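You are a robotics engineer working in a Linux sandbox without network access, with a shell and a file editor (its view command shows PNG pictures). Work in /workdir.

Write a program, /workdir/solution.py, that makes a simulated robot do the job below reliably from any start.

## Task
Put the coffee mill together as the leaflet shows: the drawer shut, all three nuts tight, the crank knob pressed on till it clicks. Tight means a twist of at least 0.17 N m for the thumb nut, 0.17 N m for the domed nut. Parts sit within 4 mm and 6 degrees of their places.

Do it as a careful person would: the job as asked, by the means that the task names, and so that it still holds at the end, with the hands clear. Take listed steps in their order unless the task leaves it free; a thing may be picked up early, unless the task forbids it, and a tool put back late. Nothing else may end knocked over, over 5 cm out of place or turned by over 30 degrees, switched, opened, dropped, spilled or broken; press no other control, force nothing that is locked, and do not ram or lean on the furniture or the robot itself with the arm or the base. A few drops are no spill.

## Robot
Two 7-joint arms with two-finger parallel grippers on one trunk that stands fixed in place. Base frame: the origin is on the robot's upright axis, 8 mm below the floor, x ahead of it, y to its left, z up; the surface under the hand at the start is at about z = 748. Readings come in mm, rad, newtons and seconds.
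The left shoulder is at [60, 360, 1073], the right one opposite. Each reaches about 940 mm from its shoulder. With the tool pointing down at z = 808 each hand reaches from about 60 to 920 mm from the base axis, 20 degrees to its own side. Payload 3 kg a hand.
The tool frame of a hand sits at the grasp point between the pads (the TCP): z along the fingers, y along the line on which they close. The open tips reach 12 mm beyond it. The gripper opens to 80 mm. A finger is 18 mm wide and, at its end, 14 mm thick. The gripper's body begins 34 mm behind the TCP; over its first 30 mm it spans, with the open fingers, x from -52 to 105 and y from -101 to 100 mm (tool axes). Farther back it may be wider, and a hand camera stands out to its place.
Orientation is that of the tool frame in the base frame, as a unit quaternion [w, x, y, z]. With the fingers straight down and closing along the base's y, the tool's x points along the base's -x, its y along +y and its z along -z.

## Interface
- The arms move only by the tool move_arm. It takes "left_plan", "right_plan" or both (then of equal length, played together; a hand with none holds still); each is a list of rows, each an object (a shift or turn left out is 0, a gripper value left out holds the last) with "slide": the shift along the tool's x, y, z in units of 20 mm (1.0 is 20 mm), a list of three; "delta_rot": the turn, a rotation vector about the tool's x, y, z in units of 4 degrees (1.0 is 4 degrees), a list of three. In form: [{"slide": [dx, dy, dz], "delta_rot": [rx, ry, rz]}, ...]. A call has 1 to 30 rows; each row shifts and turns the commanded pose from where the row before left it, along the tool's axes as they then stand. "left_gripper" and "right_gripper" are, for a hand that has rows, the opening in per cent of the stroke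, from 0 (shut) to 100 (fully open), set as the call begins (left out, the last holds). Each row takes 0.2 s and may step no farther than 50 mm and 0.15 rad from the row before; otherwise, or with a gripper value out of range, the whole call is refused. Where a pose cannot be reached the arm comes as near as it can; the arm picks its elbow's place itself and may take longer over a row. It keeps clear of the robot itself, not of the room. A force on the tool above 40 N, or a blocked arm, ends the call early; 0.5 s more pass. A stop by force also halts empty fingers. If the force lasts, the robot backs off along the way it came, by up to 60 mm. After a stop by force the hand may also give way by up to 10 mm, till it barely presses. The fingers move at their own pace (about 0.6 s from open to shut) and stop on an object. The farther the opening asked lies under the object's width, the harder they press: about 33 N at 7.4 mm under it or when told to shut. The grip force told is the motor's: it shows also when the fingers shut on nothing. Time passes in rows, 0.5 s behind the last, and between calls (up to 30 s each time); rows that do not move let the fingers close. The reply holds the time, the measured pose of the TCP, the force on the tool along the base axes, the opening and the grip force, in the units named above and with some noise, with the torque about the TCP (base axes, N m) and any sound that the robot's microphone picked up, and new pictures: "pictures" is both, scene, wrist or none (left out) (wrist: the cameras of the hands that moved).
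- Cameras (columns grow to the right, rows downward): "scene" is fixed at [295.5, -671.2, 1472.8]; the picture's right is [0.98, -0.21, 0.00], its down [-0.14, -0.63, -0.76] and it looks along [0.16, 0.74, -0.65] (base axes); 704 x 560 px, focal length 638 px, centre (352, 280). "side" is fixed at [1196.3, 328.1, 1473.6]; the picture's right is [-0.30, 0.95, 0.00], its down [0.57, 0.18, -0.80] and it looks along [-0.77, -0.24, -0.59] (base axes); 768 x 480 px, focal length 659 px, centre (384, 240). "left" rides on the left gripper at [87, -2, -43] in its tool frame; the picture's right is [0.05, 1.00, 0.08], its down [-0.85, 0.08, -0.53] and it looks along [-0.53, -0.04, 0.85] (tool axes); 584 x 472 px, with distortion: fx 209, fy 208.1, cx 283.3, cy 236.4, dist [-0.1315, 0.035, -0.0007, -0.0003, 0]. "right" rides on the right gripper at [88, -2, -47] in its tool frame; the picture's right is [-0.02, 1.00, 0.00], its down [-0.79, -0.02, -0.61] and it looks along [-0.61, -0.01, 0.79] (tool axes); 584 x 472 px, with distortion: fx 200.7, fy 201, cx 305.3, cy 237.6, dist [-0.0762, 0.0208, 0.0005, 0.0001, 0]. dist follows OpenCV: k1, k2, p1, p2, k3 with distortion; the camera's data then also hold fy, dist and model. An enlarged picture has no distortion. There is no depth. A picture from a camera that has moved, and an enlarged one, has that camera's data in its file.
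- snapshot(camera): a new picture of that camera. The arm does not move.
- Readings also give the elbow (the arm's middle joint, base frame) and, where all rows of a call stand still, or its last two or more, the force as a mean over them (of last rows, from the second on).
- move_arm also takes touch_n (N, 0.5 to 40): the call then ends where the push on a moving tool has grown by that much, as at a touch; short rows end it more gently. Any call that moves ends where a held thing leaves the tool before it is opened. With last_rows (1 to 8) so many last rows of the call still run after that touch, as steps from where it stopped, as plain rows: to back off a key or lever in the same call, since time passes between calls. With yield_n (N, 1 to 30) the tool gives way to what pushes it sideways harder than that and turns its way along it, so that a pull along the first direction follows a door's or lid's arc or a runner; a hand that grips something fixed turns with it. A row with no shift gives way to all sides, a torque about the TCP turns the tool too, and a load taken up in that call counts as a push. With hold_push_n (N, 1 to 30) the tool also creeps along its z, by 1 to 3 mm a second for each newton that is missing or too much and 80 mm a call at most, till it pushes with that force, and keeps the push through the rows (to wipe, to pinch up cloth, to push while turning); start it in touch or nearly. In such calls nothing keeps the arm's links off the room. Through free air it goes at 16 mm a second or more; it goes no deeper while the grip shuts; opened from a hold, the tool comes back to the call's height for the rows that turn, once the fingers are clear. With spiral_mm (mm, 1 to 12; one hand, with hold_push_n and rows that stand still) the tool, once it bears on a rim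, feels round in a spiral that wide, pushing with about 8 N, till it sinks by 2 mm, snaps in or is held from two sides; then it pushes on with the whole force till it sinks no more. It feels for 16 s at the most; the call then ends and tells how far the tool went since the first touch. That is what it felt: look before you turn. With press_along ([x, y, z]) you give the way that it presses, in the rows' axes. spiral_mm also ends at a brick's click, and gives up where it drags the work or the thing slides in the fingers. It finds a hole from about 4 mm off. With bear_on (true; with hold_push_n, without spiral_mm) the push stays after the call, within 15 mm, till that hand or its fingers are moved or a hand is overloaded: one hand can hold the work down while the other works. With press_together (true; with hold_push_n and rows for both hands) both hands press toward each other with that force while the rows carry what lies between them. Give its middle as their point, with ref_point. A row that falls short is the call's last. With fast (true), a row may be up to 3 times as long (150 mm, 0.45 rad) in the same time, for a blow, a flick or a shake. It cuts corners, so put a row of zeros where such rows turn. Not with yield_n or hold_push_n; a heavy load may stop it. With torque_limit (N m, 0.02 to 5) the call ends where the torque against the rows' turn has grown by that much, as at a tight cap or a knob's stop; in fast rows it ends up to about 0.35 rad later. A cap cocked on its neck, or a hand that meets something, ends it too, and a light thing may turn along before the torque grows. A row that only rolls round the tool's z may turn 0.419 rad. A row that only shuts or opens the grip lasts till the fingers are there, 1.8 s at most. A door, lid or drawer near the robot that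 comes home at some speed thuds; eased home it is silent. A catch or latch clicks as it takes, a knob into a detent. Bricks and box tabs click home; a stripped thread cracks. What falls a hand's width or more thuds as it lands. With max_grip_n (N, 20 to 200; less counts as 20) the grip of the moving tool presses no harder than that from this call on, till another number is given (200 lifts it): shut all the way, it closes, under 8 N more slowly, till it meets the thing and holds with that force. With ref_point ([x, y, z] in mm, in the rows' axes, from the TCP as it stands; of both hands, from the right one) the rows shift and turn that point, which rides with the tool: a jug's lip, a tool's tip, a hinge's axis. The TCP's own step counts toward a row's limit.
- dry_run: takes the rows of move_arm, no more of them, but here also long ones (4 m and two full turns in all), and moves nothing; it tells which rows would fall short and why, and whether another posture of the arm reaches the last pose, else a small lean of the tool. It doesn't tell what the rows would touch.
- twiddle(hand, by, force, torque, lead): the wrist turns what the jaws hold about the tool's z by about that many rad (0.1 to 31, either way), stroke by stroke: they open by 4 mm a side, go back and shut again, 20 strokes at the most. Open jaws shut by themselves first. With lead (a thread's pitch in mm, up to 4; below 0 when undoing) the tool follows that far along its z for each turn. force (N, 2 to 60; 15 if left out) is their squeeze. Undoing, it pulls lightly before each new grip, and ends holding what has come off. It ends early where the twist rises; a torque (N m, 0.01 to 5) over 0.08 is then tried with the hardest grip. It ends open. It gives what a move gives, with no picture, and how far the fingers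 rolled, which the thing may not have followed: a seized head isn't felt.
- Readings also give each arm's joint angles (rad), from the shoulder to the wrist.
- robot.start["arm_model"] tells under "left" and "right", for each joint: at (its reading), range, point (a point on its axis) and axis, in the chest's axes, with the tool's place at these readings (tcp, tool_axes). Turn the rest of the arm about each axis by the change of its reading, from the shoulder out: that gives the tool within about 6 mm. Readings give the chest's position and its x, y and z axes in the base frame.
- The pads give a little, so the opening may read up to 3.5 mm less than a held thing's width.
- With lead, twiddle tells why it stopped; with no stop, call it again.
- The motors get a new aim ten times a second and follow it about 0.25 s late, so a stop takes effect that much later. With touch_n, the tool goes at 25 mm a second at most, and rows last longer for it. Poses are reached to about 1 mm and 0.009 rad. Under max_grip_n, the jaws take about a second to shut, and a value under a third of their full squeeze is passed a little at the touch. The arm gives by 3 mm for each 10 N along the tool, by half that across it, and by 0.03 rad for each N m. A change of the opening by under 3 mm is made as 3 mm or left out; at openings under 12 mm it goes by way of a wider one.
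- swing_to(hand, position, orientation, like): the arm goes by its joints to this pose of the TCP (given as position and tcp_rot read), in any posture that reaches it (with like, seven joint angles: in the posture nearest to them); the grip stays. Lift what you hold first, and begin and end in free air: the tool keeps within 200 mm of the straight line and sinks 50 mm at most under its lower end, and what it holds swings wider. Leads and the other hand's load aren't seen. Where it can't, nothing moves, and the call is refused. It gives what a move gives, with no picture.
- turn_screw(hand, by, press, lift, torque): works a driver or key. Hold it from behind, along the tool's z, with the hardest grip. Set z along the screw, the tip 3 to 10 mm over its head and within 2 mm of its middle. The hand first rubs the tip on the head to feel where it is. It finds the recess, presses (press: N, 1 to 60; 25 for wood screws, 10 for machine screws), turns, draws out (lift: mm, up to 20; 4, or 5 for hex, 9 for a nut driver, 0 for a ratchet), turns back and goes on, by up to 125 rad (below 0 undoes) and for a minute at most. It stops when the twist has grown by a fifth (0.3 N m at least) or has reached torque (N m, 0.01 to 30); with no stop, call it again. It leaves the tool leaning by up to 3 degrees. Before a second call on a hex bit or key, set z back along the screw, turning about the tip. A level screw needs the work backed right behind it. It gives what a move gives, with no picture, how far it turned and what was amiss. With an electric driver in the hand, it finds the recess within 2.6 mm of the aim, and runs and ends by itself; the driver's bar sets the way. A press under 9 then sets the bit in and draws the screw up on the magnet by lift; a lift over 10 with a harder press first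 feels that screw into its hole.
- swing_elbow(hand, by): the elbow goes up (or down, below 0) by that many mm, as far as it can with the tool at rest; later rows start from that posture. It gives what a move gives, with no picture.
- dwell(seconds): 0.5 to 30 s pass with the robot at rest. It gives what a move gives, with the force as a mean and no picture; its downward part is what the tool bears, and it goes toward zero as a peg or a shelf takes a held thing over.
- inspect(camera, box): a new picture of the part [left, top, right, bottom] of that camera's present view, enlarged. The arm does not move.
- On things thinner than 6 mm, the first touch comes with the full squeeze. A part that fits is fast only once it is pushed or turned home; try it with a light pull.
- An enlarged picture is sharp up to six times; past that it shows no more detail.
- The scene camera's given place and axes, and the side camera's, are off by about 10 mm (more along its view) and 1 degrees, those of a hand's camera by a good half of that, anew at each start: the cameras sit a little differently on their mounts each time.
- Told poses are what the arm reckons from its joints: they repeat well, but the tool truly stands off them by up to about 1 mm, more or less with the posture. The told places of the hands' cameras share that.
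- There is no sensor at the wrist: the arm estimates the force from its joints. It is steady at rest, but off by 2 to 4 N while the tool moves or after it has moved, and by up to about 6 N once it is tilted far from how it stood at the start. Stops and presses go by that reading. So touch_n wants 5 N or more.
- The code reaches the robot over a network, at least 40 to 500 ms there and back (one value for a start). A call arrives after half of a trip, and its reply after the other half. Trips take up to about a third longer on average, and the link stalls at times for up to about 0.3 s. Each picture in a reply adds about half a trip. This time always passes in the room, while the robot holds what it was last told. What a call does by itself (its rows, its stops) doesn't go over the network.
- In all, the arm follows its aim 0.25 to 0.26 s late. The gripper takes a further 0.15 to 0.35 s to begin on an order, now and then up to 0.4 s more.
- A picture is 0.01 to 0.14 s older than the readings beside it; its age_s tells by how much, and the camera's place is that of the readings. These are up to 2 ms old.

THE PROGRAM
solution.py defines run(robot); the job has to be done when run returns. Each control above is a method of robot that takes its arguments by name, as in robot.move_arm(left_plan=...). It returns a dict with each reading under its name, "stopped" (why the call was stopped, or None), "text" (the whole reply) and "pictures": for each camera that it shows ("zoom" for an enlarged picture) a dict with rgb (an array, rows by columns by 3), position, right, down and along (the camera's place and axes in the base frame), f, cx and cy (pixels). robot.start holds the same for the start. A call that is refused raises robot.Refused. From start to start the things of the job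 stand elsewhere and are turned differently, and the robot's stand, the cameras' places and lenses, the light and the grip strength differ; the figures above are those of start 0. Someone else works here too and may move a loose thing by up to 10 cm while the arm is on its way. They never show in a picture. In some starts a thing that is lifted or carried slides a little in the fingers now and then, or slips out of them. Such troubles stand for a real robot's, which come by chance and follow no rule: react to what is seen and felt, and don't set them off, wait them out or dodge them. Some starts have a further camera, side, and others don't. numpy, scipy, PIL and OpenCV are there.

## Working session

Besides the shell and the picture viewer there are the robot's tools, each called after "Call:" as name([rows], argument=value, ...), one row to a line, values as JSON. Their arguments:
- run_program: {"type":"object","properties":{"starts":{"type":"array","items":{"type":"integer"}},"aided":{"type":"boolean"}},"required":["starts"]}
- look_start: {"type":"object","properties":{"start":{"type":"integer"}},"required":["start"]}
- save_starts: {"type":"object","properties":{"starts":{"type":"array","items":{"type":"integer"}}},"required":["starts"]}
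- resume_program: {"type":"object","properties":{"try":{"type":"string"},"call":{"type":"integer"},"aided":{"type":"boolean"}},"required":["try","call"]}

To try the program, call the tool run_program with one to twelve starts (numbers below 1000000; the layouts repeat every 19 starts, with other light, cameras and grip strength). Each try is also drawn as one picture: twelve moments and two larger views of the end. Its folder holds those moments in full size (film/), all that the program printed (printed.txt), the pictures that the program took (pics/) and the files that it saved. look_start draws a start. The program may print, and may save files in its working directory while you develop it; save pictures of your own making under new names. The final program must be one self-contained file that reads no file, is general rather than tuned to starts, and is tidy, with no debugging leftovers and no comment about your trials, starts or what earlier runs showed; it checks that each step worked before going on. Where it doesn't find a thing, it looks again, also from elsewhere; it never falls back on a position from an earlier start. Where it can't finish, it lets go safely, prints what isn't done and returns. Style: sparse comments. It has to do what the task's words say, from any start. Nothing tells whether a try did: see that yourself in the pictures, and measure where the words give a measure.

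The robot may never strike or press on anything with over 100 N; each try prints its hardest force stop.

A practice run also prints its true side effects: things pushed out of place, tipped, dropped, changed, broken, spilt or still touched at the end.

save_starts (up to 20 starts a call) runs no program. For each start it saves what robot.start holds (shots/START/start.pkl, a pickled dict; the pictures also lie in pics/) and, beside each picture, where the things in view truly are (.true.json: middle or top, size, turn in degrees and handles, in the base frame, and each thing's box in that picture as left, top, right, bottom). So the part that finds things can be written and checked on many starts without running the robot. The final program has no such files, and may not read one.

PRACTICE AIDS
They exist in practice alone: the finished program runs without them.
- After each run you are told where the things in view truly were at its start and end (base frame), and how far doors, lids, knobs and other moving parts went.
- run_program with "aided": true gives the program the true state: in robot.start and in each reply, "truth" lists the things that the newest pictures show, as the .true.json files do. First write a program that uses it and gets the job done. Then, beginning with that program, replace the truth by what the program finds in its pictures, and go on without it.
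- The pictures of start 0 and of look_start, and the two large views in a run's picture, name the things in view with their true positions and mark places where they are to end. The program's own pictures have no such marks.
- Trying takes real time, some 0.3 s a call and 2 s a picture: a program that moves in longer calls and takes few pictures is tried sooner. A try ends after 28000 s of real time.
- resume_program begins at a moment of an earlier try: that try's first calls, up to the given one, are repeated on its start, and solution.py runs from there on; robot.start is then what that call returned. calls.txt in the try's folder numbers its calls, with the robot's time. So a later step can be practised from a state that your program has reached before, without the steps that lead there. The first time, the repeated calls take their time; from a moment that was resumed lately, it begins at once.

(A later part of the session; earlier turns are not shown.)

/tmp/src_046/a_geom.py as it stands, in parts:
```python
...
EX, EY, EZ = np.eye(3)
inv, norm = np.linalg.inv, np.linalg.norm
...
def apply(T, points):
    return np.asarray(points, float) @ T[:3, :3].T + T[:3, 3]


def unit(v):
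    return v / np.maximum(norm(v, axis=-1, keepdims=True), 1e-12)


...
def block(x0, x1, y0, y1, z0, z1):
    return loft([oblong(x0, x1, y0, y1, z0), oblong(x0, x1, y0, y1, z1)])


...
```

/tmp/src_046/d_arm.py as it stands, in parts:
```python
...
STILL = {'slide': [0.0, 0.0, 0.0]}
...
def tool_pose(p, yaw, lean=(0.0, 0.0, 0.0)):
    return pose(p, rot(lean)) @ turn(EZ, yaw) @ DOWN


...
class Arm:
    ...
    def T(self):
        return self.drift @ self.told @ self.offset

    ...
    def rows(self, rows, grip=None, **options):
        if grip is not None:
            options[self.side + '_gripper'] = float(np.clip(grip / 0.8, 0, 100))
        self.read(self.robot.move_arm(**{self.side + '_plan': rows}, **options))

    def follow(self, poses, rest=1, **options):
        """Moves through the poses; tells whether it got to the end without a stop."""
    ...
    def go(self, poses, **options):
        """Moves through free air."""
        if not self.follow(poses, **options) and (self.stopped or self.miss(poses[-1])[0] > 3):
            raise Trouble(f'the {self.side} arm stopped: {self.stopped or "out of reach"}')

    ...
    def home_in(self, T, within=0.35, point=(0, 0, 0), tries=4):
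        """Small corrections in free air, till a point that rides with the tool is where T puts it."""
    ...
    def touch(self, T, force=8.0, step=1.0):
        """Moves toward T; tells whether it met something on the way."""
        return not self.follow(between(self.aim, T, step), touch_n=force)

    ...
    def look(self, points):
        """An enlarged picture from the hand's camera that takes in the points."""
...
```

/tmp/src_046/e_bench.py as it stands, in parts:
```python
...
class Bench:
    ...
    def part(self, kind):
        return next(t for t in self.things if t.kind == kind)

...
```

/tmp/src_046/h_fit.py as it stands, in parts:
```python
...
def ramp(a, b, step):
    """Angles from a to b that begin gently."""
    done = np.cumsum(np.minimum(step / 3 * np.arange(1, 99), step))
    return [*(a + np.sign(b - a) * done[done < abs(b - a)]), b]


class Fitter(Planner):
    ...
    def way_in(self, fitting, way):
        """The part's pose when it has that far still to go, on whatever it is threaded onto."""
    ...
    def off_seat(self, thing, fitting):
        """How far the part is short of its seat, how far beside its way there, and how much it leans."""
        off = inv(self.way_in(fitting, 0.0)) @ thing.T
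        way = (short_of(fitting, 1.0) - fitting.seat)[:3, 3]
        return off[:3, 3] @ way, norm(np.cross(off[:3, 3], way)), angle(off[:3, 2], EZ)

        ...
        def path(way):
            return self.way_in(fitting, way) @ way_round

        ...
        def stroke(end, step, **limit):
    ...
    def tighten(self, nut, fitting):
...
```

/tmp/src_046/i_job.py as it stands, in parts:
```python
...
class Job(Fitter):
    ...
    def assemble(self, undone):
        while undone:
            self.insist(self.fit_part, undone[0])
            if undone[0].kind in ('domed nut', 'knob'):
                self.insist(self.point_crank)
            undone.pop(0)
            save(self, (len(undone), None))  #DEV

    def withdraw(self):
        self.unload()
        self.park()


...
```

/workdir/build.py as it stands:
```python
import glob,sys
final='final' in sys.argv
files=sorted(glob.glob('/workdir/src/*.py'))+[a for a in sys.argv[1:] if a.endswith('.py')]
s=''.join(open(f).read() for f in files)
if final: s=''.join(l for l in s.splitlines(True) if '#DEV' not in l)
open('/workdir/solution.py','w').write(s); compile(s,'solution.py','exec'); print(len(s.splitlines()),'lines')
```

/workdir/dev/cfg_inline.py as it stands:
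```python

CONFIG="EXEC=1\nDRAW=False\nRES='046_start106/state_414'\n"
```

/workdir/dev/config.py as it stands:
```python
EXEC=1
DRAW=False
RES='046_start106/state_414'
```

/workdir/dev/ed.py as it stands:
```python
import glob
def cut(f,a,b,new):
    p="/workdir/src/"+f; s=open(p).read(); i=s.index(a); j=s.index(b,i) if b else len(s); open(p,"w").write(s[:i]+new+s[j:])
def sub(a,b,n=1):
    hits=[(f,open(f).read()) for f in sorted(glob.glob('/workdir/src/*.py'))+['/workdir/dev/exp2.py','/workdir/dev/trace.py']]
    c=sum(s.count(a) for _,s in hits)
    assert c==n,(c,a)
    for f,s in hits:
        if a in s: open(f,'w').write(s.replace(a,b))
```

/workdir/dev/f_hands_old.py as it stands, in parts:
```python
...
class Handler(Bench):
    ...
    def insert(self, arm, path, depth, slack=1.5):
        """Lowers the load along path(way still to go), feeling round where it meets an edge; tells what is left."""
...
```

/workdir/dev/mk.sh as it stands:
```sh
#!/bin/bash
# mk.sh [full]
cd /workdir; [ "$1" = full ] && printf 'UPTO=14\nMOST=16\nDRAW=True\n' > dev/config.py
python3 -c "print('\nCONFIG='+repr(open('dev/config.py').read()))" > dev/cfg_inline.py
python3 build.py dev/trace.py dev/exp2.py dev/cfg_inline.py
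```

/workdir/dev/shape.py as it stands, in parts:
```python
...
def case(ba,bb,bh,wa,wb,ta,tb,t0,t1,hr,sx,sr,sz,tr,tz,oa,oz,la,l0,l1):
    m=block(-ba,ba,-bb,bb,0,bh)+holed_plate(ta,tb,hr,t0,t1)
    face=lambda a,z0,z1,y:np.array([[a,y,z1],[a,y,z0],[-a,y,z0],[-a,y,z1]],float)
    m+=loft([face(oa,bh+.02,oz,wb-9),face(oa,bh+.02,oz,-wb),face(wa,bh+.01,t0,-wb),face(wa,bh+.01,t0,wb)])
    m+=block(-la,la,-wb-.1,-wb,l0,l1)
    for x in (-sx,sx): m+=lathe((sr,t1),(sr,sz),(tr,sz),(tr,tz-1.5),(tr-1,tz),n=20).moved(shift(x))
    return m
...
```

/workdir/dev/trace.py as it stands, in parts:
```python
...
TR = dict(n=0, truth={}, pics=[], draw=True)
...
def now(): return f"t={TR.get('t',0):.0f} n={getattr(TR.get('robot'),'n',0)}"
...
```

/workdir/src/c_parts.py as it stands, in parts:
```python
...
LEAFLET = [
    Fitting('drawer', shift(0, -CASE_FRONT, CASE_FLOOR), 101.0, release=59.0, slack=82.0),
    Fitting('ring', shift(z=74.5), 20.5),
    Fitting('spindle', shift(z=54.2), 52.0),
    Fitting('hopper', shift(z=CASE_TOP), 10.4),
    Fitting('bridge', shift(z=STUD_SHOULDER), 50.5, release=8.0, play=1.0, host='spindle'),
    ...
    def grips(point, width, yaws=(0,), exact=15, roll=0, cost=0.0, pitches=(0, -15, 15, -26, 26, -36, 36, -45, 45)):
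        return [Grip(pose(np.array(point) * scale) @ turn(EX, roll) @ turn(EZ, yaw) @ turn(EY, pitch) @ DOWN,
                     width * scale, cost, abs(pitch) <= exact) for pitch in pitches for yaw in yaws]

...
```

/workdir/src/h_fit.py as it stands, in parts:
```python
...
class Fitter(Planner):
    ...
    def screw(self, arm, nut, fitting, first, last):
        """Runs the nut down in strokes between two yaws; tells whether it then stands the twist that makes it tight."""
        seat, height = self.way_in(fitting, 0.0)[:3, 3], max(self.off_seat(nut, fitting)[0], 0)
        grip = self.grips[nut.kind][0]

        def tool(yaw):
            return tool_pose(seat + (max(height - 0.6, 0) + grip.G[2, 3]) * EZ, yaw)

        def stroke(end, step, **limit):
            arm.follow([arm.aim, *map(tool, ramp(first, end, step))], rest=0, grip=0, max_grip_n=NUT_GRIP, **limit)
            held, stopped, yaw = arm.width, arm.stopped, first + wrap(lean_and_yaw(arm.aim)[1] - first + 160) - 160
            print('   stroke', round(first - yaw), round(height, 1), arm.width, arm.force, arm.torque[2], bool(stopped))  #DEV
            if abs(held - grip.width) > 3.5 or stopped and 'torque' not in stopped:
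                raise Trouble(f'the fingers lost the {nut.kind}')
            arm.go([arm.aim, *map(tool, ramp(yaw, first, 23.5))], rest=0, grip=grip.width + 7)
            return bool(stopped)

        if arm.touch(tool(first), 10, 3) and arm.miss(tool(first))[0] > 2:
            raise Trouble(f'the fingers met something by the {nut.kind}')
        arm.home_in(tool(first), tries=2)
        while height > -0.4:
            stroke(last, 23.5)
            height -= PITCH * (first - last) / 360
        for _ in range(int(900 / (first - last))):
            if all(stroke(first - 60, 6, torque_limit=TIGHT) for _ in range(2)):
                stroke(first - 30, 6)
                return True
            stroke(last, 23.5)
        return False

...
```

Call:
resume_program(try="046_start106", call=414, aided=true)

```text
start 106: the program ran to its end; ended at 975 s after 218 calls; force stops 0; side effects: none; picture: runs/050_start106/film.png
truly, at the start (base frame, mm): mill case middle [608.0, 128.0, 822.0], turned -65.0 degrees; grounds drawer middle [617.0, 444.0, 762.0], turned -167.0 degrees; burr ring middle [779.0, 169.0, 755.0], turned 173.0 degrees; burr spindle middle [803.0, 330.0, 811.0], turned -14.0 degrees; bean hopper middle [580.0, 277.0, 762.0], turned 74.0 degrees; bridge bar middle [664.0, -121.0, 755.0], turned 63.0 degrees; half lid middle [451.0, -315.0, 750.0], turned 177.0 degrees; half lid middle [730.0, -341.0, 750.0], turned -19.0 degrees; spacer sleeve middle [552.0, -107.0, 745.0], turned -16.0 degrees; setting ring middle [772.0, -113.0, 742.0], turned -87.0 degrees; crank arm middle [780.0, 12.0, 751.0], turned -4.0 degrees; thumb nut middle [750.0, 72.0, 745.0], turned 150.0 degrees; thumb nut middle [525.0, -47.0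, 745.0], turned 87.0 degrees; domed nut middle [526.0, -206.0, 747.0], turned -96.0 degrees; crank knob middle [471.0, -77.0, 752.0], turned -126.0 degrees; parts rest middle [660.0, -115.0, 744.0], turned -91.0 degrees
truly, at the end (base frame, mm): mill case middle [609.0, 128.0, 822.0], turned -65.0 degrees; grounds drawer middle [589.0, 118.0, 774.0], turned -65.0 degrees; burr ring middle [609.0, 128.0, 832.0], turned -174.0 degrees; burr spindle middle [609.0, 128.0, 867.0], turned -65.0 degrees; bean hopper middle [609.0, 127.0, 862.0], turned 54.0 degrees; bridge bar middle [609.0, 127.0, 891.0], turned 115.0 degrees; half lid middle [451.0, -315.0, 750.0], turned 177.0 degrees; half lid middle [730.0, -341.0, 750.0], turned -19.0 degrees; spacer sleeve middle [552.0, -107.0, 745.0], turned -16.0 degrees; setting ring middle [772.0, -113.0, 742.0], turned -87.0 degrees; crank arm middle [780.0, 12.0, 751.0], turned -4.0 degrees; thumb nut middle [635.0, 72.0, 901.0], turned 48.0 degrees; thumb nut middle [583.0, 184.0, 901.0], turned 110.0 degrees; domed nut middle [526.0, -206.0, 747.0], turned -96.0 degrees; crank knob middle [471.0, -77.0, 752.0], turned -126.0 degrees; spindle holder middle [809.0, 242.0, 750.0], turned -124.0 degrees
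```

```bash
cd /workdir && grep "^##\|post\|FAILED" runs/050_start106/log.txt | cut -c1-200; grep -n "stroke" runs/046_start106/log.txt | tail -12
```

```text
## thumb nut open 0.06 (48.0, [-65.0, -65.0, -4.0])
##  turned 0 torque -0.09 (48.0, [-65.0, -65.0, -4.0])
##  turned 0.5 torque -0.082 (48.0, [-65.0, -65.0, -4.0])
##  turned 1 torque -0.06 (48.0, [-65.0, -65.0, -4.0])
##  turned 1.5 torque -0.082 (48.0, [-65.0, -65.0, -4.0])
##  turned 2 torque -0.072 (49.0, [-65.0, -65.0, -4.0])
##  turned 2.5 torque -0.052 (49.0, [-65.0, -65.0, -4.0])
##  turned 3 torque -0.055 (49.0, [-65.0, -65.0, -4.0])
##  turned 4 torque -0.13 (49.0, [-65.0, -65.0, -4.0])
##  turned 5 torque -0.14 (49.0, [-65.0, -65.0, -4.0])
##  turned 6 torque -0.135 (50.0, [-65.0, -65.0, -4.0])
##  turned 8 torque -0.042 (49.0, [-65.0, -65.0, -4.0])
##  turned 10 torque 0.128 (49.0, [-65.0, -65.0, -4.0])
##  turned 13 torque 0.138 (49.0, [-65.0, -65.0, -4.0])
##  turned 16 torque 0.167 (48.0, [-65.0, -65.0, -4.0])
##  turned 20 torque 0.005 (48.0, [-65.0, -65.0, -4.0])
## thumb nut open 0.03 (112.0, [-65.0, -65.0, -4.0])
##  turned 0 torque 0.065 (112.0, [-65.0, -65.0, -4.0])
##  turned 0.5 torque 0.108 (111.0, [-65.0, -65.0, -4.0])
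##  turned 1 torque 0.1 (111.0, [-65.0, -65.0, -4.0])
##  turned 1.5 torque 0.085 (111.0, [-65.0, -65.0, -4.0])
##  turned 2 torque 0.083 (111.0, [-65.0, -65.0, -4.0])
##  turned 2.5 torque 0.103 (111.0, [-65.0, -65.0, -4.0])
##  turned 3 torque 0.098 (110.0, [-65.0, -65.0, -4.0])
##  turned 4 torque 0.115 (110.0, [-65.0, -65.0, -4.0])
##  turned 5 torque 0.128 (110.0, [-65.0, -65.0, -4.0])
##  turned 6 torque 0.078 (110.0, [-65.0, -65.0, -4.0])
##  turned 8 torque 0.058 (110.0, [-65.0, -65.0, -4.0])
##  turned 10 torque 0.015 (110.0, [-65.0, -65.0, -4.0])
##  turned 13 torque -0.025 (110.0, [-65.0, -65.0, -4.0])
##  turned 16 torque -0.135 (110.0, [-65.0, -65.0, -4.0])
##  turned 20 torque -0.09 (110.0, [-65.0, -65.0, -4.0])
323:   stroke 80 0.9 20.8 [ 1.  -2.6  1.6] -0.11 False
324:   stroke 80 0.7 21.1 [-0.4 -1.4  0.9] -0.12 False
325:   stroke 80 0.5 21.4 [-0.9 -0.5  1.4] -0.02 False
326:   stroke 80 0.3 21.4 [-0.2 -1.1  1.4] 0.09 False
327:   stroke 80 0.0 20.8 [ 1.  -1.8  1.5] -0.18 False
328:   stroke 80 -0.2 20.8 [ 1.  -2.  -0.5] 0.09 False
330:   stroke 9 -0.4 20.8 [-0.6 -1.5  1.6] 0.1 True
331:   stroke 60 -0.4 20.8 [ 3.4 -1.8  0. ] 0.1 False
332:   stroke 80 -0.4 20.8 [-0.2 -2.2  0.2] 0.2 False
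334:   stroke 7 -0.4 20.8 [ 1.2 -1.9 -1. ] -0.11 True
336:   stroke 12 -0.4 20.8 [ 0.4 -0.3  0.8] -0.17 True
337:   stroke 30 -0.4 21.4 [ 2.  -1.2  0.5] 0.21 False
```

```bash
cd /workdir && printf "EXEC=1\nDRAW=False\nRES='046_start106/state_605'\n" > dev/config.py
cat > dev/steps.py <<'EOF'
def yaws(arm,nut):
    arm.look(apply(B.case.T,block(-100,100,-100,100,60,210).V))
    L={t['name']:t for t in TR['last']}
    return [L[k]['yaw'] if k in L else np.nan for k in ('domed nut','crank arm','burr spindle')]+[L['domed nut']['centre'][2]]
def measure(arm,nut,fitting,first,last):
    other=B.other(arm); seat,height=B.way_in(fitting,0.0)[:3,3],max(B.off_seat(nut,fitting)[0],0); grip=B.grips[nut.kind][0]
    def tool(yaw): return tool_pose(seat+(max(height-0.6,0)+grip.G[2,3])*EZ,yaw)
    r=(other.T[:3,3]-seat)*[1,1,0]; r=unit(r)*(norm(r)-5)/1000
    last_reply={}
    real=arm.read
    def read(reply): last_reply.update(reply); real(reply)
    arm.read=read
    tq=lambda R: np.cross(r,R[other.side+'_ft_force'])[2]
    arm.touch(tool(first),10,3); arm.home_in(tool(first),tries=2)
    t0=tq(robot.dwell(seconds=2)); total=0
    def back(y): arm.go([arm.aim,*map(tool,ramp(y,first,23.5))],rest=0,grip=grip.width+7)
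    while height>0.5:
        arm.follow([arm.aim,*map(tool,ramp(first,last,23.5))],rest=0,grip=0,max_grip_n=30); total+=80
        print('## fast',total,round(height,2),round(tq(last_reply)-t0,3),yaws(arm,nut) if height<1.5 or total<500 else ''); back(last); height-=80/360
    for k in range(7):
        print('## open',round(tq(robot.dwell(seconds=1))-t0,3),yaws(arm,nut))
        arm.rows([STILL]*2,grip=0,max_grip_n=30)
        for a in range(10,81,10):
            arm.follow([tool(first-a+5),tool(first-a)],rest=0); total+=10
            now_=tq(last_reply)-t0; w=arm.torque[2]; later=tq(robot.dwell(seconds=.5))-t0; y=yaws(arm,nut)
            print('## ',total,'post',round(now_,3),round(later,3),'wrist',w,'nut-crank',(y[0]-y[1])%360,y,arm.width,arm.squeeze)
        back(last)
    return True
B.screw=measure
try: B.tighten(B.part('domed nut'),LEAFLET[12])
except Trouble as e: print('##',e)
EOF
dev/mk.sh
```

```text
2595 lines
```

Call:
resume_program(try="046_start106", call=605, aided=true)

```text
start 106: the program ran to its end; ended at 1368 s after 278 calls; force stops 0; side effects: none; picture: runs/051_start106/film.png
truly, at the start (base frame, mm): mill case middle [608.0, 128.0, 822.0], turned -65.0 degrees; grounds drawer middle [617.0, 444.0, 762.0], turned -167.0 degrees; burr ring middle [779.0, 169.0, 755.0], turned 173.0 degrees; burr spindle middle [803.0, 330.0, 811.0], turned -14.0 degrees; bean hopper middle [580.0, 277.0, 762.0], turned 74.0 degrees; bridge bar middle [664.0, -121.0, 755.0], turned 63.0 degrees; half lid middle [451.0, -315.0, 750.0], turned 177.0 degrees; half lid middle [730.0, -341.0, 750.0], turned -19.0 degrees; spacer sleeve middle [552.0, -107.0, 745.0], turned -16.0 degrees; setting ring middle [772.0,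 -113.0, 742.0], turned -87.0 degrees; crank arm middle [780.0, 12.0, 751.0], turned -4.0 degrees; thumb nut middle [750.0, 72.0, 745.0], turned 150.0 degrees; thumb nut middle [525.0, -47.0, 745.0], turned 87.0 degrees; domed nut middle [526.0, -206.0, 747.0], turned -96.0 degrees; crank knob middle [471.0, -77.0, 752.0], turned -126.0 degrees; parts rest middle [660.0, -115.0, 744.0], turned -91.0 degrees
truly, at the end (base frame, mm): mill case middle [609.0, 128.0, 822.0], turned -65.0 degrees; grounds drawer middle [589.0, 118.0, 774.0], turned -65.0 degrees; burr ring middle [609.0, 128.0, 832.0], turned -174.0 degrees; burr spindle middle [609.0, 128.0, 867.0], turned -90.0 degrees; bean hopper middle [609.0, 128.0, 862.0], turned 54.0 degrees; bridge bar middle [609.0, 128.0, 891.0], turned 115.0 degrees; half lid middle [638.0, 143.0, 893.0], turned -65.0 degrees; half lid middle [581.0, 115.0, 893.0], turned 115.0 degrees; spacer sleeve middle [610.0, 128.0, 902.0], turned -60.0 degrees; setting ring middle [609.0, 128.0, 913.0], turned -89.0 degrees; crank arm middle [613.0, 85.0, 930.0], turned -85.0 degrees; thumb nut middle [635.0, 72.0, 901.0], turned 48.0 degrees; thumb nut middle [583.0, 184.0, 901.0], turned 112.0 degrees; domed nut middle [609.0, 128.0, 938.0], turned 66.0 degrees; crank knob middle [471.0, -77.0, 752.0], turned -126.0 degrees; spindle holder middle [809.0, 242.0, 750.0], turned -124.0 degrees
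```

```bash
cd /workdir && grep "^##\|post\|FAILED" runs/051_start106/log.txt | cut -c1-130 | head -72
```

```text
  post (np.float64(0.86741346544358), np.float64(0.26425632927623743)) [-4.5  2.2 -1.8]
## fast 80 5.65 -0.002 [-124.0, -86.0, -87.0, 943.0]
## fast 160 5.42 0.0 [156.0, -86.0, -87.0, 943.0]
## fast 240 5.2 -0.017 [76.0, -86.0, -87.0, 943.0]
## fast 320 4.98 -0.019 [-3.0, -87.0, -87.0, 942.0]
## fast 400 4.76 0.028 [-83.0, -87.0, -87.0, 942.0]
## fast 480 4.54 0.018 [-163.0, -87.0, -87.0, 942.0]
## fast 560 4.31 0.036 
## fast 640 4.09 0.029 
## fast 720 3.87 0.063 
## fast 800 3.65 0.062 
## fast 880 3.42 0.076 
## fast 960 3.2 0.074 
## fast 1040 2.98 0.149 
## fast 1120 2.76 0.086 
## fast 1200 2.54 0.081 
## fast 1280 2.31 0.092 
## fast 1360 2.09 0.079 
## fast 1440 1.87 0.084 
## fast 1520 1.65 0.162 
## fast 1600 1.42 0.206 [159.0, -86.0, -88.0, 939.0]
## fast 1680 1.2 0.205 [78.0, -86.0, -88.0, 939.0]
## fast 1760 0.98 0.196 [1.0, -85.0, -89.0, 939.0]
## fast 1840 0.76 0.184 [-79.0, -85.0, -90.0, 938.0]
## fast 1920 0.54 0.005 [-158.0, -86.0, -91.0, 938.0]
## open 0.181 [-158.0, -85.0, -90.0, 938.0]
##  1930 post 0.06 0.065 wrist 0.13 nut-crank 278.0 [-168.0, -86.0, -91.0, 938.0] 21.4 25.9
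##  1940 post 0.04 0.05 wrist 0.12 nut-crank 268.0 [-178.0, -86.0, -91.0, 938.0] 21.4 25.8
##  1950 post -0.004 0.011 wrist 0.14 nut-crank 259.0 [173.0, -86.0, -91.0, 938.0] 21.4 26.2
##  1960 post 0.031 0.065 wrist 0.07 nut-crank 248.0 [162.0, -86.0, -91.0, 938.0] 21.4 26.1
##  1970 post -0.056 0.016 wrist 0.13 nut-crank 239.0 [153.0, -86.0, -92.0, 938.0] 21.4 26.6
##  1980 post -0.057 -0.031 wrist -0.02 nut-crank 229.0 [143.0, -86.0, -92.0, 938.0] 21.4 25.7
##  1990 post -0.054 -0.031 wrist 0.16 nut-crank 219.0 [133.0, -86.0, -92.0, 938.0] 21.4 25.8
##  2000 post 0.003 0.025 wrist 0.07 nut-crank 217.0 [131.0, -86.0, -92.0, 938.0] 21.4 26.0
## open 0.155 [132.0, -85.0, -91.0, 938.0]
##  2010 post -0.031 0.005 wrist 0.15 nut-crank 217.0 [131.0, -86.0, -92.0, 938.0] 21.4 25.9
##  2020 post 0.121 0.113 wrist -0.02 nut-crank 217.0 [132.0, -85.0, -91.0, 938.0] 20.8 26.4
##  2030 post -0.141 -0.123 wrist 0.29 nut-crank 214.0 [127.0, -87.0, -93.0, 938.0] 20.8 25.9
##  2040 post -0.18 -0.138 wrist 0.24 nut-crank 203.0 [117.0, -86.0, -92.0, 938.0] 20.8 26.1
##  2050 post -0.209 -0.187 wrist 0.18 nut-crank 195.0 [108.0, -87.0, -92.0, 938.0] 20.8 26.1
##  2060 post -0.105 -0.114 wrist 0.11 nut-crank 185.0 [98.0, -87.0, -92.0, 938.0] 20.8 26.7
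##  2070 post -0.174 -0.131 wrist 0.22 nut-crank 175.0 [88.0, -87.0, -93.0, 938.0] 20.8 26.7
##  2080 post -0.142 -0.106 wrist 0.03 nut-crank 170.0 [83.0, -87.0, -93.0, 938.0] 21.1 26.2
## open 0.095 [84.0, -85.0, -91.0, 938.0]
##  2090 post -0.106 -0.073 wrist 0.17 nut-crank 161.0 [75.0, -86.0, -92.0, 938.0] 20.8 25.9
##  2100 post -0.151 -0.103 wrist 0.1 nut-crank 151.0 [65.0, -86.0, -92.0, 938.0] 20.8 25.9
##  2110 post -0.124 -0.116 wrist 0.28 nut-crank 151.0 [65.0, -86.0, -92.0, 938.0] 21.4 26.1
##  2120 post 0.017 0.05 wrist 0.09 nut-crank 152.0 [66.0, -86.0, -92.0, 938.0] 21.4 25.8
##  2130 post 0.141 0.141 wrist -0.02 nut-crank 151.0 [67.0, -84.0, -90.0, 938.0] 20.8 25.7
##  2140 post -0.291 -0.291 wrist 0.34 nut-crank 151.0 [64.0, -87.0, -93.0, 938.0] 20.8 25.8
##  2150 post -0.268 -0.249 wrist 0.15 nut-crank 152.0 [65.0, -87.0, -93.0, 938.0] 21.4 25.5
##  2160 post -0.127 -0.109 wrist 0.07 nut-crank 151.0 [65.0, -86.0, -92.0, 938.0] 21.4 26.3
## open 0.046 [66.0, -85.0, -91.0, 938.0]
##  2170 post 0.058 0.058 wrist 0.03 nut-crank 151.0 [66.0, -85.0, -91.0, 938.0] 21.1 25.9
##  2180 post -0.078 -0.092 wrist 0.18 nut-crank 152.0 [65.0, -87.0, -92.0, 938.0] 20.8 25.6
##  2190 post -0.123 -0.119 wrist 0.02 nut-crank 151.0 [64.0, -87.0, -93.0, 938.0] 21.4 26.3
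##  2200 post -0.019 -0.027 wrist 0.09 nut-crank 152.0 [66.0, -86.0, -91.0, 938.0] 21.4 25.9
##  2210 post 0.049 0.049 wrist -0.15 nut-crank 151.0 [66.0, -85.0, -91.0, 938.0] 20.8 26.2
##  2220 post -0.211 -0.204 wrist 0.32 nut-crank 151.0 [64.0, -87.0, -93.0, 938.0] 20.8 26.2
##  2230 post -0.141 -0.134 wrist 0.23 nut-crank 151.0 [64.0, -87.0, -92.0, 938.0] 21.4 26.2
##  2240 post -0.015 0.01 wrist 0.12 nut-crank 151.0 [66.0, -85.0, -91.0, 938.0] 21.1 25.8
## open 0.04 [66.0, -85.0, -91.0, 938.0]
##  2250 post 0.163 0.161 wrist -0.07 nut-crank 151.0 [66.0, -85.0, -91.0, 938.0] 21.1 26.0
##  2260 post -0.2 -0.193 wrist 0.27 nut-crank 151.0 [64.0, -87.0, -93.0, 938.0] 20.8 26.1
##  2270 post -0.133 -0.141 wrist 0.25 nut-crank 151.0 [64.0, -87.0, -92.0, 938.0] 21.4 26.2
##  2280 post -0.101 -0.105 wrist 0.12 nut-crank 152.0 [66.0, -86.0, -91.0, 938.0] 21.4 25.7
##  2290 post 0.038 0.038 wrist -0.12 nut-crank 151.0 [67.0, -84.0, -90.0, 938.0] 20.8 26.0
##  2300 post -0.375 -0.37 wrist 0.27 nut-crank 151.0 [64.0, -87.0, -93.0, 938.0] 20.8 26.1
##  2310 post -0.195 -0.191 wrist 0.12 nut-crank 151.0 [64.0, -87.0, -93.0, 938.0] 21.4 26.3
##  2320 post -0.105 -0.036 wrist 0.06 nut-crank 151.0 [65.0, -86.0, -92.0, 938.0] 21.4 26.4
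## open 0.065 [66.0, -85.0, -91.0, 938.0]
##  2330 post -0.035 -0.036 wrist -0.13 nut-crank 151.0 [66.0, -85.0, -91.0, 938.0] 21.1 25.9
```

```bash
cd /workdir && grep -il "crack" runs/*/log.txt runs/*/printed.txt | head; cat > /tmp/e.py <<'EOF'
import sys; sys.path.insert(0,'/workdir/dev')
from ed import *
sub("""                stroke(first - 30, 6)
                return True
""","""                for _ in range(2):
                    stroke(first - 80, 10)  # the pads slip before the thread is harmed
                return True
""")
EOF
python3 /tmp/e.py
grep "saved" runs/046_start95/log.txt | grep "(9, \|(8, \|(2, "
cat > dev/steps.py <<'EOF'
real_screw=B.screw
def screw(arm,nut,fitting,first,last):
    ok=real_screw(arm,nut,fitting,first,last)
    seat=B.way_in(fitting,0.0)[:3,3]; grip=B.grips[nut.kind][0]
    tool=lambda yaw: tool_pose(seat+grip.G[2,3]*EZ,yaw)
    def rel():
        arm.look(apply(B.case.T,block(-100,100,-100,100,60,210).V)); L=TR['last']
        t=min((t for t in L if t['name']==nut.kind),key=lambda t:norm(t['centre']-nut.middle))
        return [(t['yaw']-o['yaw'])%360 for o in L if o['name']==('crank arm' if fitting.host else 'mill case')]
    out=[rel()]
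    for k in range(3):
        arm.follow([arm.aim,*map(tool,ramp(first,first-80,5))],rest=0,grip=0,max_grip_n=30)
        arm.go([arm.aim,*map(tool,ramp(first-80,first,23.5))],grip=grip.width+7); out.append(rel())
    print('##',nut.kind,ok,'after the program, then after each of three more strokes:',out)
    return ok
B.screw=screw
B.assemble(undone); B.withdraw(); print('DONE',now())
EOF
printf "EXEC=1\nDRAW=False\nMOST=16\n" > dev/config.py; sed -i '1i B.insist(B.make_room)' dev/steps.py; dev/mk.sh
```

```text
== saved 314 (9, None) t=528 n=314
== saved 342 (9, 16) t=564 n=342
== saved 382 (8, None) t=676 n=382
== saved 384 (8, None) t=681 n=384
== saved 426 (8, 17) t=734 n=426
== saved 612 (2, None) t=1082 n=612
== saved 639 (2, 15) t=1119 n=639
2596 lines
```

Call:
run_program(starts=[107,108,109,110,111,112,113,117], aided=true)

```text
start 107: the program ran to its end; ended at 1669 s after 818 calls; force stops 0; side effects: none; picture: runs/052_start107/film.png
truly, at the start (base frame, mm): mill case middle [550.0, 185.0, 831.0], turned -87.0 degrees; grounds drawer middle [542.0, 532.0, 773.0], turned -9.0 degrees; burr ring middle [514.0, 414.0, 766.0], turned -89.0 degrees; burr spindle middle [682.0, 266.0, 820.0], turned -83.0 degrees; bean hopper middle [374.0, 242.0, 773.0], turned -25.0 degrees; bridge bar middle [620.0, -31.0, 767.0], turned -116.0 degrees; half lid middle [317.0, -182.0, 762.0], turned 162.0 degrees; half lid middle [462.0, -164.0, 762.0], turned -114.0 degrees; spacer sleeve middle [657.0, 95.0, 756.0], turned -15.0 degrees; setting ring middle [724.0, -166.0, 753.0], turned 10.0 degrees; crank arm middle [623.0, -166.0, 762.0], turned -55.0 degrees; thumb nut middle [374.0, -31.0, 756.0], turned 74.0 degrees;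 thumb nut middle [441.0, 94.0, 756.0], turned 145.0 degrees; domed nut middle [318.0, 77.0, 759.0], turned 68.0 degrees; crank knob middle [431.0, -2.0, 764.0], turned -79.0 degrees; spindle holder middle [596.0, 384.0, 761.0], turned 78.0 degrees
truly, at the end (base frame, mm): mill case middle [550.0, 186.0, 831.0], turned -87.0 degrees; grounds drawer middle [529.0, 185.0, 785.0], turned -87.0 degrees; burr ring middle [550.0, 185.0, 841.0], turned -102.0 degrees; burr spindle middle [550.0, 186.0, 874.0], turned -92.0 degrees; bean hopper middle [551.0, 186.0, 869.0], turned -51.0 degrees; bridge bar middle [550.0, 186.0, 897.0], turned -87.0 degrees; half lid middle [518.0, 184.0, 899.0], turned 93.0 degrees; half lid middle [581.0, 187.0, 899.0], turned -87.0 degrees; setting ring middle [550.0, 186.0, 919.0], turned 1.0 degrees; crank arm middle [553.0, 144.0, 935.0], turned -86.0 degrees; thumb nut middle [553.0, 126.0, 908.0], turned -55.0 degrees; thumb nut middle [547.0, 245.0, 908.0], turned 42.0 degrees; domed nut middle [550.0, 186.0, 943.0], turned 128.0 degrees; crank knob middle [556.0, 100.0, 951.0], turned -77.0 degrees; spindle holder middle [596.0, 384.0, 761.0], turned 78.0 degrees

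start 108: the program ran to its end; ended at 1503 s after 896 calls; force stops 0; side effects: the hand isn't clear of wj mill nut; picture: runs/052_start108/film.png
truly, at the start (base frame, mm): 
truly, at the end (base frame, mm):

start 109: the program ran to its end; ended at 1598 s after 872 calls; force stops 0; side effects: none; picture: runs/052_start109/film.png
truly, at the start (base frame, mm): mill case middle [628.0, 105.0, 817.0], turned 39.0 degrees; grounds drawer middle [555.0, 347.0, 757.0], turned -12.0 degrees; burr ring middle [696.0, 363.0, 750.0], turned 96.0 degrees; burr spindle middle [380.0, 267.0, 806.0], turned -179.0 degrees; bean hopper middle [457.0, 124.0, 757.0], turned -93.0 degrees; bridge bar middle [682.0, -81.0, 750.0], turned -89.0 degrees; half lid middle [539.0, -244.0, 745.0], turned 164.0 degrees; half lid middle [877.0, -125.0, 745.0], turned -41.0 degrees; spacer sleeve middle [803.0, -31.0, 740.0], turned 61.0 degrees; setting ring middle [455.0, -18.0, 737.0], turned -144.0 degrees; crank arm middle [520.0, -103.0, 746.0], turned 102.0 degrees; thumb nut middle [442.0, -122.0, 740.0], turned 23.0 degrees; thumb nut middle [726.0, -237.0, 740.0], turned 69.0 degrees; domed nut middle [643.0, -333.0, 743.0], turned 55.0 degrees; crank knob middle [777.0, -336.0, 747.0], turned 62.0 degrees; spindle holder middle [679.0, 278.0, 745.0], turned -84.0 degrees
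truly, at the end (base frame, mm): mill case middle [612.0, 105.0, 817.0], turned -80.0 degrees; grounds drawer middle [590.0, 101.0, 769.0], turned -80.0 degrees; burr ring middle [613.0, 105.0, 827.0], turned 89.0 degrees; burr spindle middle [612.0, 105.0, 862.0], turned -175.0 degrees; bean hopper middle [612.0, 105.0, 857.0], turned -79.0 degrees; bridge bar middle [613.0, 104.0, 886.0], turned -80.0 degrees; half lid middle [645.0, 110.0, 888.0], turned -80.0 degrees; half lid middle [581.0, 99.0, 888.0], turned 100.0 degrees; spacer sleeve middle [613.0, 104.0, 896.0], turned 95.0 degrees; setting ring middle [613.0, 105.0, 908.0], turned -173.0 degrees; crank arm middle [621.0, 62.0, 925.0], turned -79.0 degrees; thumb nut middle [623.0, 44.0, 896.0], turned -74.0 degrees; thumb nut middle [602.0, 165.0, 896.0], turned -6.0 degrees; domed nut middle [613.0, 105.0, 933.0], turned -154.0 degrees; crank knob middle [629.0, 17.0, 941.0], turned -85.0 degrees

start 110: the program ran to its end; ended at 1684 s after 892 calls; force stops 0; side effects: none; picture: runs/052_start110/film.png
truly, at the start (base frame, mm): mill case middle [535.0, 180.0, 818.0], turned -66.0 degrees; grounds drawer middle [426.0, 335.0, 761.0], turned 79.0 degrees; burr ring middle [663.0, 472.0, 755.0], turned 140.0 degrees; burr spindle middle [665.0, 365.0, 807.0], turned 16.0 degrees; bean hopper middle [462.0, 465.0, 762.0], turned 102.0 degrees; bridge bar middle [637.0, 38.0, 756.0], turned -78.0 degrees; half lid middle [595.0, -167.0, 750.0], turned -124.0 degrees; half lid middle [448.0, -97.0, 750.0], turned 137.0 degrees; spacer sleeve middle [659.0, 210.0, 745.0], turned -33.0 degrees; setting ring middle [391.0, 86.0, 742.0], turned 130.0 degrees; crank arm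 middle [736.0, -155.0, 751.0], turned -61.0 degrees; thumb nut middle [444.0, 117.0, 745.0], turned -115.0 degrees; thumb nut middle [481.0, 35.0, 745.0], turned -107.0 degrees; domed nut middle [707.0, -189.0, 748.0], turned 127.0 degrees; crank knob middle [348.0, -8.0, 752.0], turned -47.0 degrees; spindle holder middle [543.0, 389.0, 750.0], turned -46.0 degrees
truly, at the end (base frame, mm): mill case middle [535.0, 219.0, 818.0], turned -81.0 degrees; grounds drawer middle [514.0, 217.0, 773.0], turned -81.0 degrees; burr ring middle [535.0, 219.0, 827.0], turned 114.0 degrees; burr spindle middle [535.0, 219.0, 859.0], turned 4.0 degrees; bean hopper middle [536.0, 219.0, 854.0], turned 54.0 degrees; bridge bar middle [535.0, 219.0, 881.0], turned -81.0 degrees; half lid middle [506.0, 215.0, 883.0], turned 99.0 degrees; half lid middle [566.0, 224.0, 883.0], turned -81.0 degrees; spacer sleeve middle [535.0, 219.0, 891.0], turned -43.0 degrees; setting ring middle [535.0, 219.0, 902.0], turned -174.0 degrees; crank arm middle [542.0, 180.0, 918.0], turned -80.0 degrees; thumb nut middle [526.0, 276.0, 891.0], turned -12.0 degrees; thumb nut middle [544.0, 162.0, 891.0], turned -24.0 degrees; domed nut middle [535.0, 219.0, 926.0], turned 66.0 degrees; crank knob middle [550.0, 137.0, 933.0], turned -97.0 degrees; spindle holder middle [543.0, 389.0, 750.0], turned -46.0 degrees

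start 111: the program ran to its end; ended at 1936 s after 915 calls; force stops 0; side effects: none; picture: runs/052_start111/film.png
truly, at the start (base frame, mm): mill case middle [620.0, 184.0, 817.0], turned -76.0 degrees; grounds drawer middle [474.0, 303.0, 758.0], turned -95.0 degrees; burr ring middle [684.0, 497.0, 751.0], turned 104.0 degrees; burr spindle middle [495.0, 168.0, 805.0], turned 82.0 degrees; bean hopper middle [549.0, 481.0, 759.0], turned 118.0 degrees; bridge bar middle [672.0, -37.0, 752.0], turned -50.0 degrees; half lid middle [512.0, -148.0, 747.0], turned -166.0 degrees; half lid middle [616.0, -210.0, 747.0], turned -12.0 degrees; spacer sleeve middle [618.0, 299.0, 741.0], turned 168.0 degrees; setting ring middle [788.0, -116.0, 739.0], turned 152.0 degrees; crank arm middle [473.0, 21.0, 747.0], turned 96.0 degrees; thumb nut middle [522.0, 28.0, 741.0], turned -145.0 degrees; thumb nut middle [405.0, 191.0, 741.0], turned 177.0 degrees; domed nut middle [499.0, 79.0, 744.0], turned -121.0 degrees; crank knob middle [659.0, 76.0, 749.0], turned 12.0 degrees; spindle holder middle [618.0, 375.0, 746.0], turned 122.0 degrees
truly, at the end (base frame, mm): mill case middle [558.0, 185.0, 817.0], turned -107.0 degrees; grounds drawer middle [538.0, 192.0, 770.0], turned -107.0 degrees; burr ring middle [558.0, 185.0, 826.0], turned 73.0 degrees; burr spindle middle [558.0, 185.0, 860.0], turned 68.0 degrees; bean hopper middle [559.0, 185.0, 855.0], turned 31.0 degrees; bridge bar middle [558.0, 185.0, 883.0], turned -107.0 degrees; half lid middle [528.0, 195.0, 885.0], turned 73.0 degrees; half lid middle [589.0, 176.0, 885.0], turned -107.0 degrees; spacer sleeve middle [558.0, 185.0, 893.0], turned -115.0 degrees;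 setting ring middle [558.0, 185.0, 905.0], turned 160.0 degrees; crank arm middle [547.0, 145.0, 921.0], turned -106.0 degrees; thumb nut middle [540.0, 128.0, 893.0], turned -137.0 degrees; thumb nut middle [575.0, 242.0, 893.0], turned 146.0 degrees; domed nut middle [558.0, 185.0, 929.0], turned 104.0 degrees; crank knob middle [534.0, 102.0, 937.0], turned -124.0 degrees

start 112: the program ran to its end; ended at 1789 s after 854 calls; force stops 0; side effects: none; picture: runs/052_start112/film.png
truly, at the start (base frame, mm): mill case middle [483.0, 63.0, 832.0], turned -108.0 degrees; grounds drawer middle [479.0, 256.0, 772.0], turned 148.0 degrees; burr ring middle [595.0, 352.0, 765.0], turned 69.0 degrees; burr spindle middle [768.0, 278.0, 821.0], turned -161.0 degrees; bean hopper middle [457.0, 473.0, 773.0], turned -130.0 degrees; bridge bar middle [597.0, -126.0, 766.0], turned 76.0 degrees; half lid middle [531.0, -330.0, 761.0], turned 162.0 degrees; half lid middle [316.0, -184.0, 761.0], turned -15.0 degrees; spacer sleeve middle [350.0, 165.0, 755.0], turned -166.0 degrees; setting ring middle [397.0, -91.0, 752.0], turned 116.0 degrees; crank arm middle [654.0, 12.0, 761.0], turned -104.0 degrees; thumb nut middle [459.0, -239.0, 755.0], turned 61.0 degrees; thumb nut middle [419.0, -195.0, 755.0], turned -80.0 degrees; domed nut middle [682.0, -153.0, 758.0], turned 21.0 degrees; crank knob middle [356.0, -275.0, 763.0], turned 115.0 degrees; spindle holder middle [644.0, 266.0, 760.0], turned -134.0 degrees
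truly, at the end (base frame, mm): mill case middle [485.0, 61.0, 832.0], turned -152.0 degrees; grounds drawer middle [475.0, 81.0, 784.0], turned -152.0 degrees; burr ring middle [485.0, 61.0, 842.0], turned 4.0 degrees; burr spindle middle [484.0, 61.0, 877.0], turned -155.0 degrees; bean hopper middle [484.0, 61.0, 871.0], turned -147.0 degrees; bridge bar middle [484.0, 61.0, 900.0], turned 28.0 degrees; half lid middle [470.0, 90.0, 902.0], turned 28.0 degrees; half lid middle [500.0, 32.0, 902.0], turned -153.0 degrees; spacer sleeve middle [484.0, 61.0, 911.0], turned 163.0 degrees; setting ring middle [484.0, 61.0, 922.0], turned 117.0 degrees; crank arm middle [446.0, 41.0, 939.0], turned -152.0 degrees; thumb nut middle [430.0, 33.0, 911.0], turned 19.0 degrees; thumb nut middle [539.0, 89.0, 911.0], turned -140.0 degrees; domed nut middle [484.0, 61.0, 947.0], turned -27.0 degrees; crank knob middle [406.0, 19.0, 955.0], turned -51.0 degrees

start 113: the program ran to its end; ended at 1853 s after 895 calls; force stops 0; side effects: none; picture: runs/052_start113/film.png
truly, at the start (base frame, mm): mill case middle [558.0, -43.0, 823.0], turned -99.0 degrees; grounds drawer middle [521.0, 179.0, 767.0], turned -8.0 degrees; burr ring middle [682.0, 195.0, 760.0], turned -99.0 degrees; burr spindle middle [787.0, 26.0, 812.0], turned -91.0 degrees; bean hopper middle [646.0, 347.0, 767.0], turned 69.0 degrees; bridge bar middle [586.0, -280.0, 761.0], turned -129.0 degrees; half lid middle [388.0, -25.0, 755.0], turned 16.0 degrees; half lid middle [472.0, -422.0, 755.0], turned -76.0 degrees; spacer sleeve middle [345.0, -296.0, 750.0], turned 127.0 degrees; setting ring middle [713.0, -62.0, 747.0], turned -38.0 degrees; crank arm middle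 [697.0, -172.0, 756.0], turned 170.0 degrees; thumb nut middle [348.0, -180.0, 750.0], turned -75.0 degrees; thumb nut middle [401.0, 113.0, 750.0], turned -111.0 degrees; domed nut middle [682.0, -349.0, 753.0], turned -43.0 degrees; crank knob middle [332.0, -130.0, 757.0], turned 171.0 degrees; parts rest middle [566.0, -263.0, 750.0], turned -129.0 degrees
truly, at the end (base frame, mm): mill case middle [579.0, -34.0, 823.0], turned -114.0 degrees; grounds drawer middle [560.0, -25.0, 778.0], turned -114.0 degrees; burr ring middle [579.0, -35.0, 833.0], turned -121.0 degrees; burr spindle middle [579.0, -34.0, 865.0], turned 152.0 degrees; bean hopper middle [579.0, -35.0, 860.0], turned 14.0 degrees; bridge bar middle [579.0, -35.0, 888.0], turned -114.0 degrees; half lid middle [608.0, -47.0, 890.0], turned -114.0 degrees; half lid middle [551.0, -22.0, 890.0], turned 66.0 degrees; setting ring middle [579.0, -34.0, 909.0], turned -117.0 degrees; crank arm middle [563.0, -72.0, 925.0], turned -113.0 degrees; thumb nut middle [555.0, -87.0, 898.0], turned 164.0 degrees; thumb nut middle [602.0, 19.0, 898.0], turned 90.0 degrees; domed nut middle [579.0, -34.0, 932.0], turned 27.0 degrees; crank knob middle [546.0, -112.0, 940.0], turned -141.0 degrees; parts rest middle [566.0, -263.0, 750.0], turned -129.0 degrees

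start 117: the program ran to its end; ended at 1456 s after 815 calls; force stops 0; side effects: none; picture: runs/052_start117/film.png
truly, at the start (base frame, mm): mill case middle [460.0, 325.0, 813.0], turned -102.0 degrees; grounds drawer middle [272.0, 669.0, 756.0], turned 169.0 degrees; burr ring middle [613.0, 344.0, 749.0], turned -152.0 degrees; burr spindle middle [615.0, 576.0, 802.0], turned 170.0 degrees; bean hopper middle [345.0, 489.0, 756.0], turned 49.0 degrees; bridge bar middle [607.0, 143.0, 750.0], turned -83.0 degrees; half lid middle [423.0, -77.0, 745.0], turned 4.0 degrees; half lid middle [552.0, -156.0, 745.0], turned -99.0 degrees; spacer sleeve middle [733.0, 41.0, 739.0], turned -136.0 degrees; setting ring middle [486.0, 189.0, 737.0], turned 119.0 degrees; crank arm middle [327.0, 319.0, 745.0], turned 60.0 degrees; thumb nut middle [639.0, -32.0, 739.0], turned -95.0 degrees; thumb nut middle [678.0, 218.0, 739.0], turned 165.0 degrees; domed nut middle [357.0, 69.0, 742.0], turned 177.0 degrees; crank knob middle [550.0, 0.0, 747.0], turned -4.0 degrees; spindle holder middle [559.0, 531.0, 744.0], turned -48.0 degrees
truly, at the end (base frame, mm): mill case middle [482.0, 367.0, 813.0], turned -42.0 degrees; grounds drawer middle [467.0, 352.0, 767.0], turned -42.0 degrees; burr ring middle [483.0, 367.0, 823.0], turned -73.0 degrees; burr spindle middle [482.0, 367.0, 856.0], turned 133.0 degrees; bean hopper middle [483.0, 367.0, 851.0], turned 21.0 degrees; bridge bar middle [482.0, 367.0, 879.0], turned -42.0 degrees; half lid middle [462.0, 344.0, 880.0], turned 138.0 degrees; half lid middle [504.0, 390.0, 880.0], turned -42.0 degrees; spacer sleeve middle [482.0, 367.0, 889.0], turned -148.0 degrees; setting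 ring middle [482.0, 367.0, 900.0], turned -136.0 degrees; crank arm middle [513.0, 340.0, 916.0], turned -41.0 degrees; thumb nut middle [438.0, 406.0, 889.0], turned -7.0 degrees; thumb nut middle [526.0, 328.0, 889.0], turned -162.0 degrees; domed nut middle [482.0, 367.0, 924.0], turned 72.0 degrees; crank knob middle [546.0, 311.0, 931.0], turned -126.0 degrees
```

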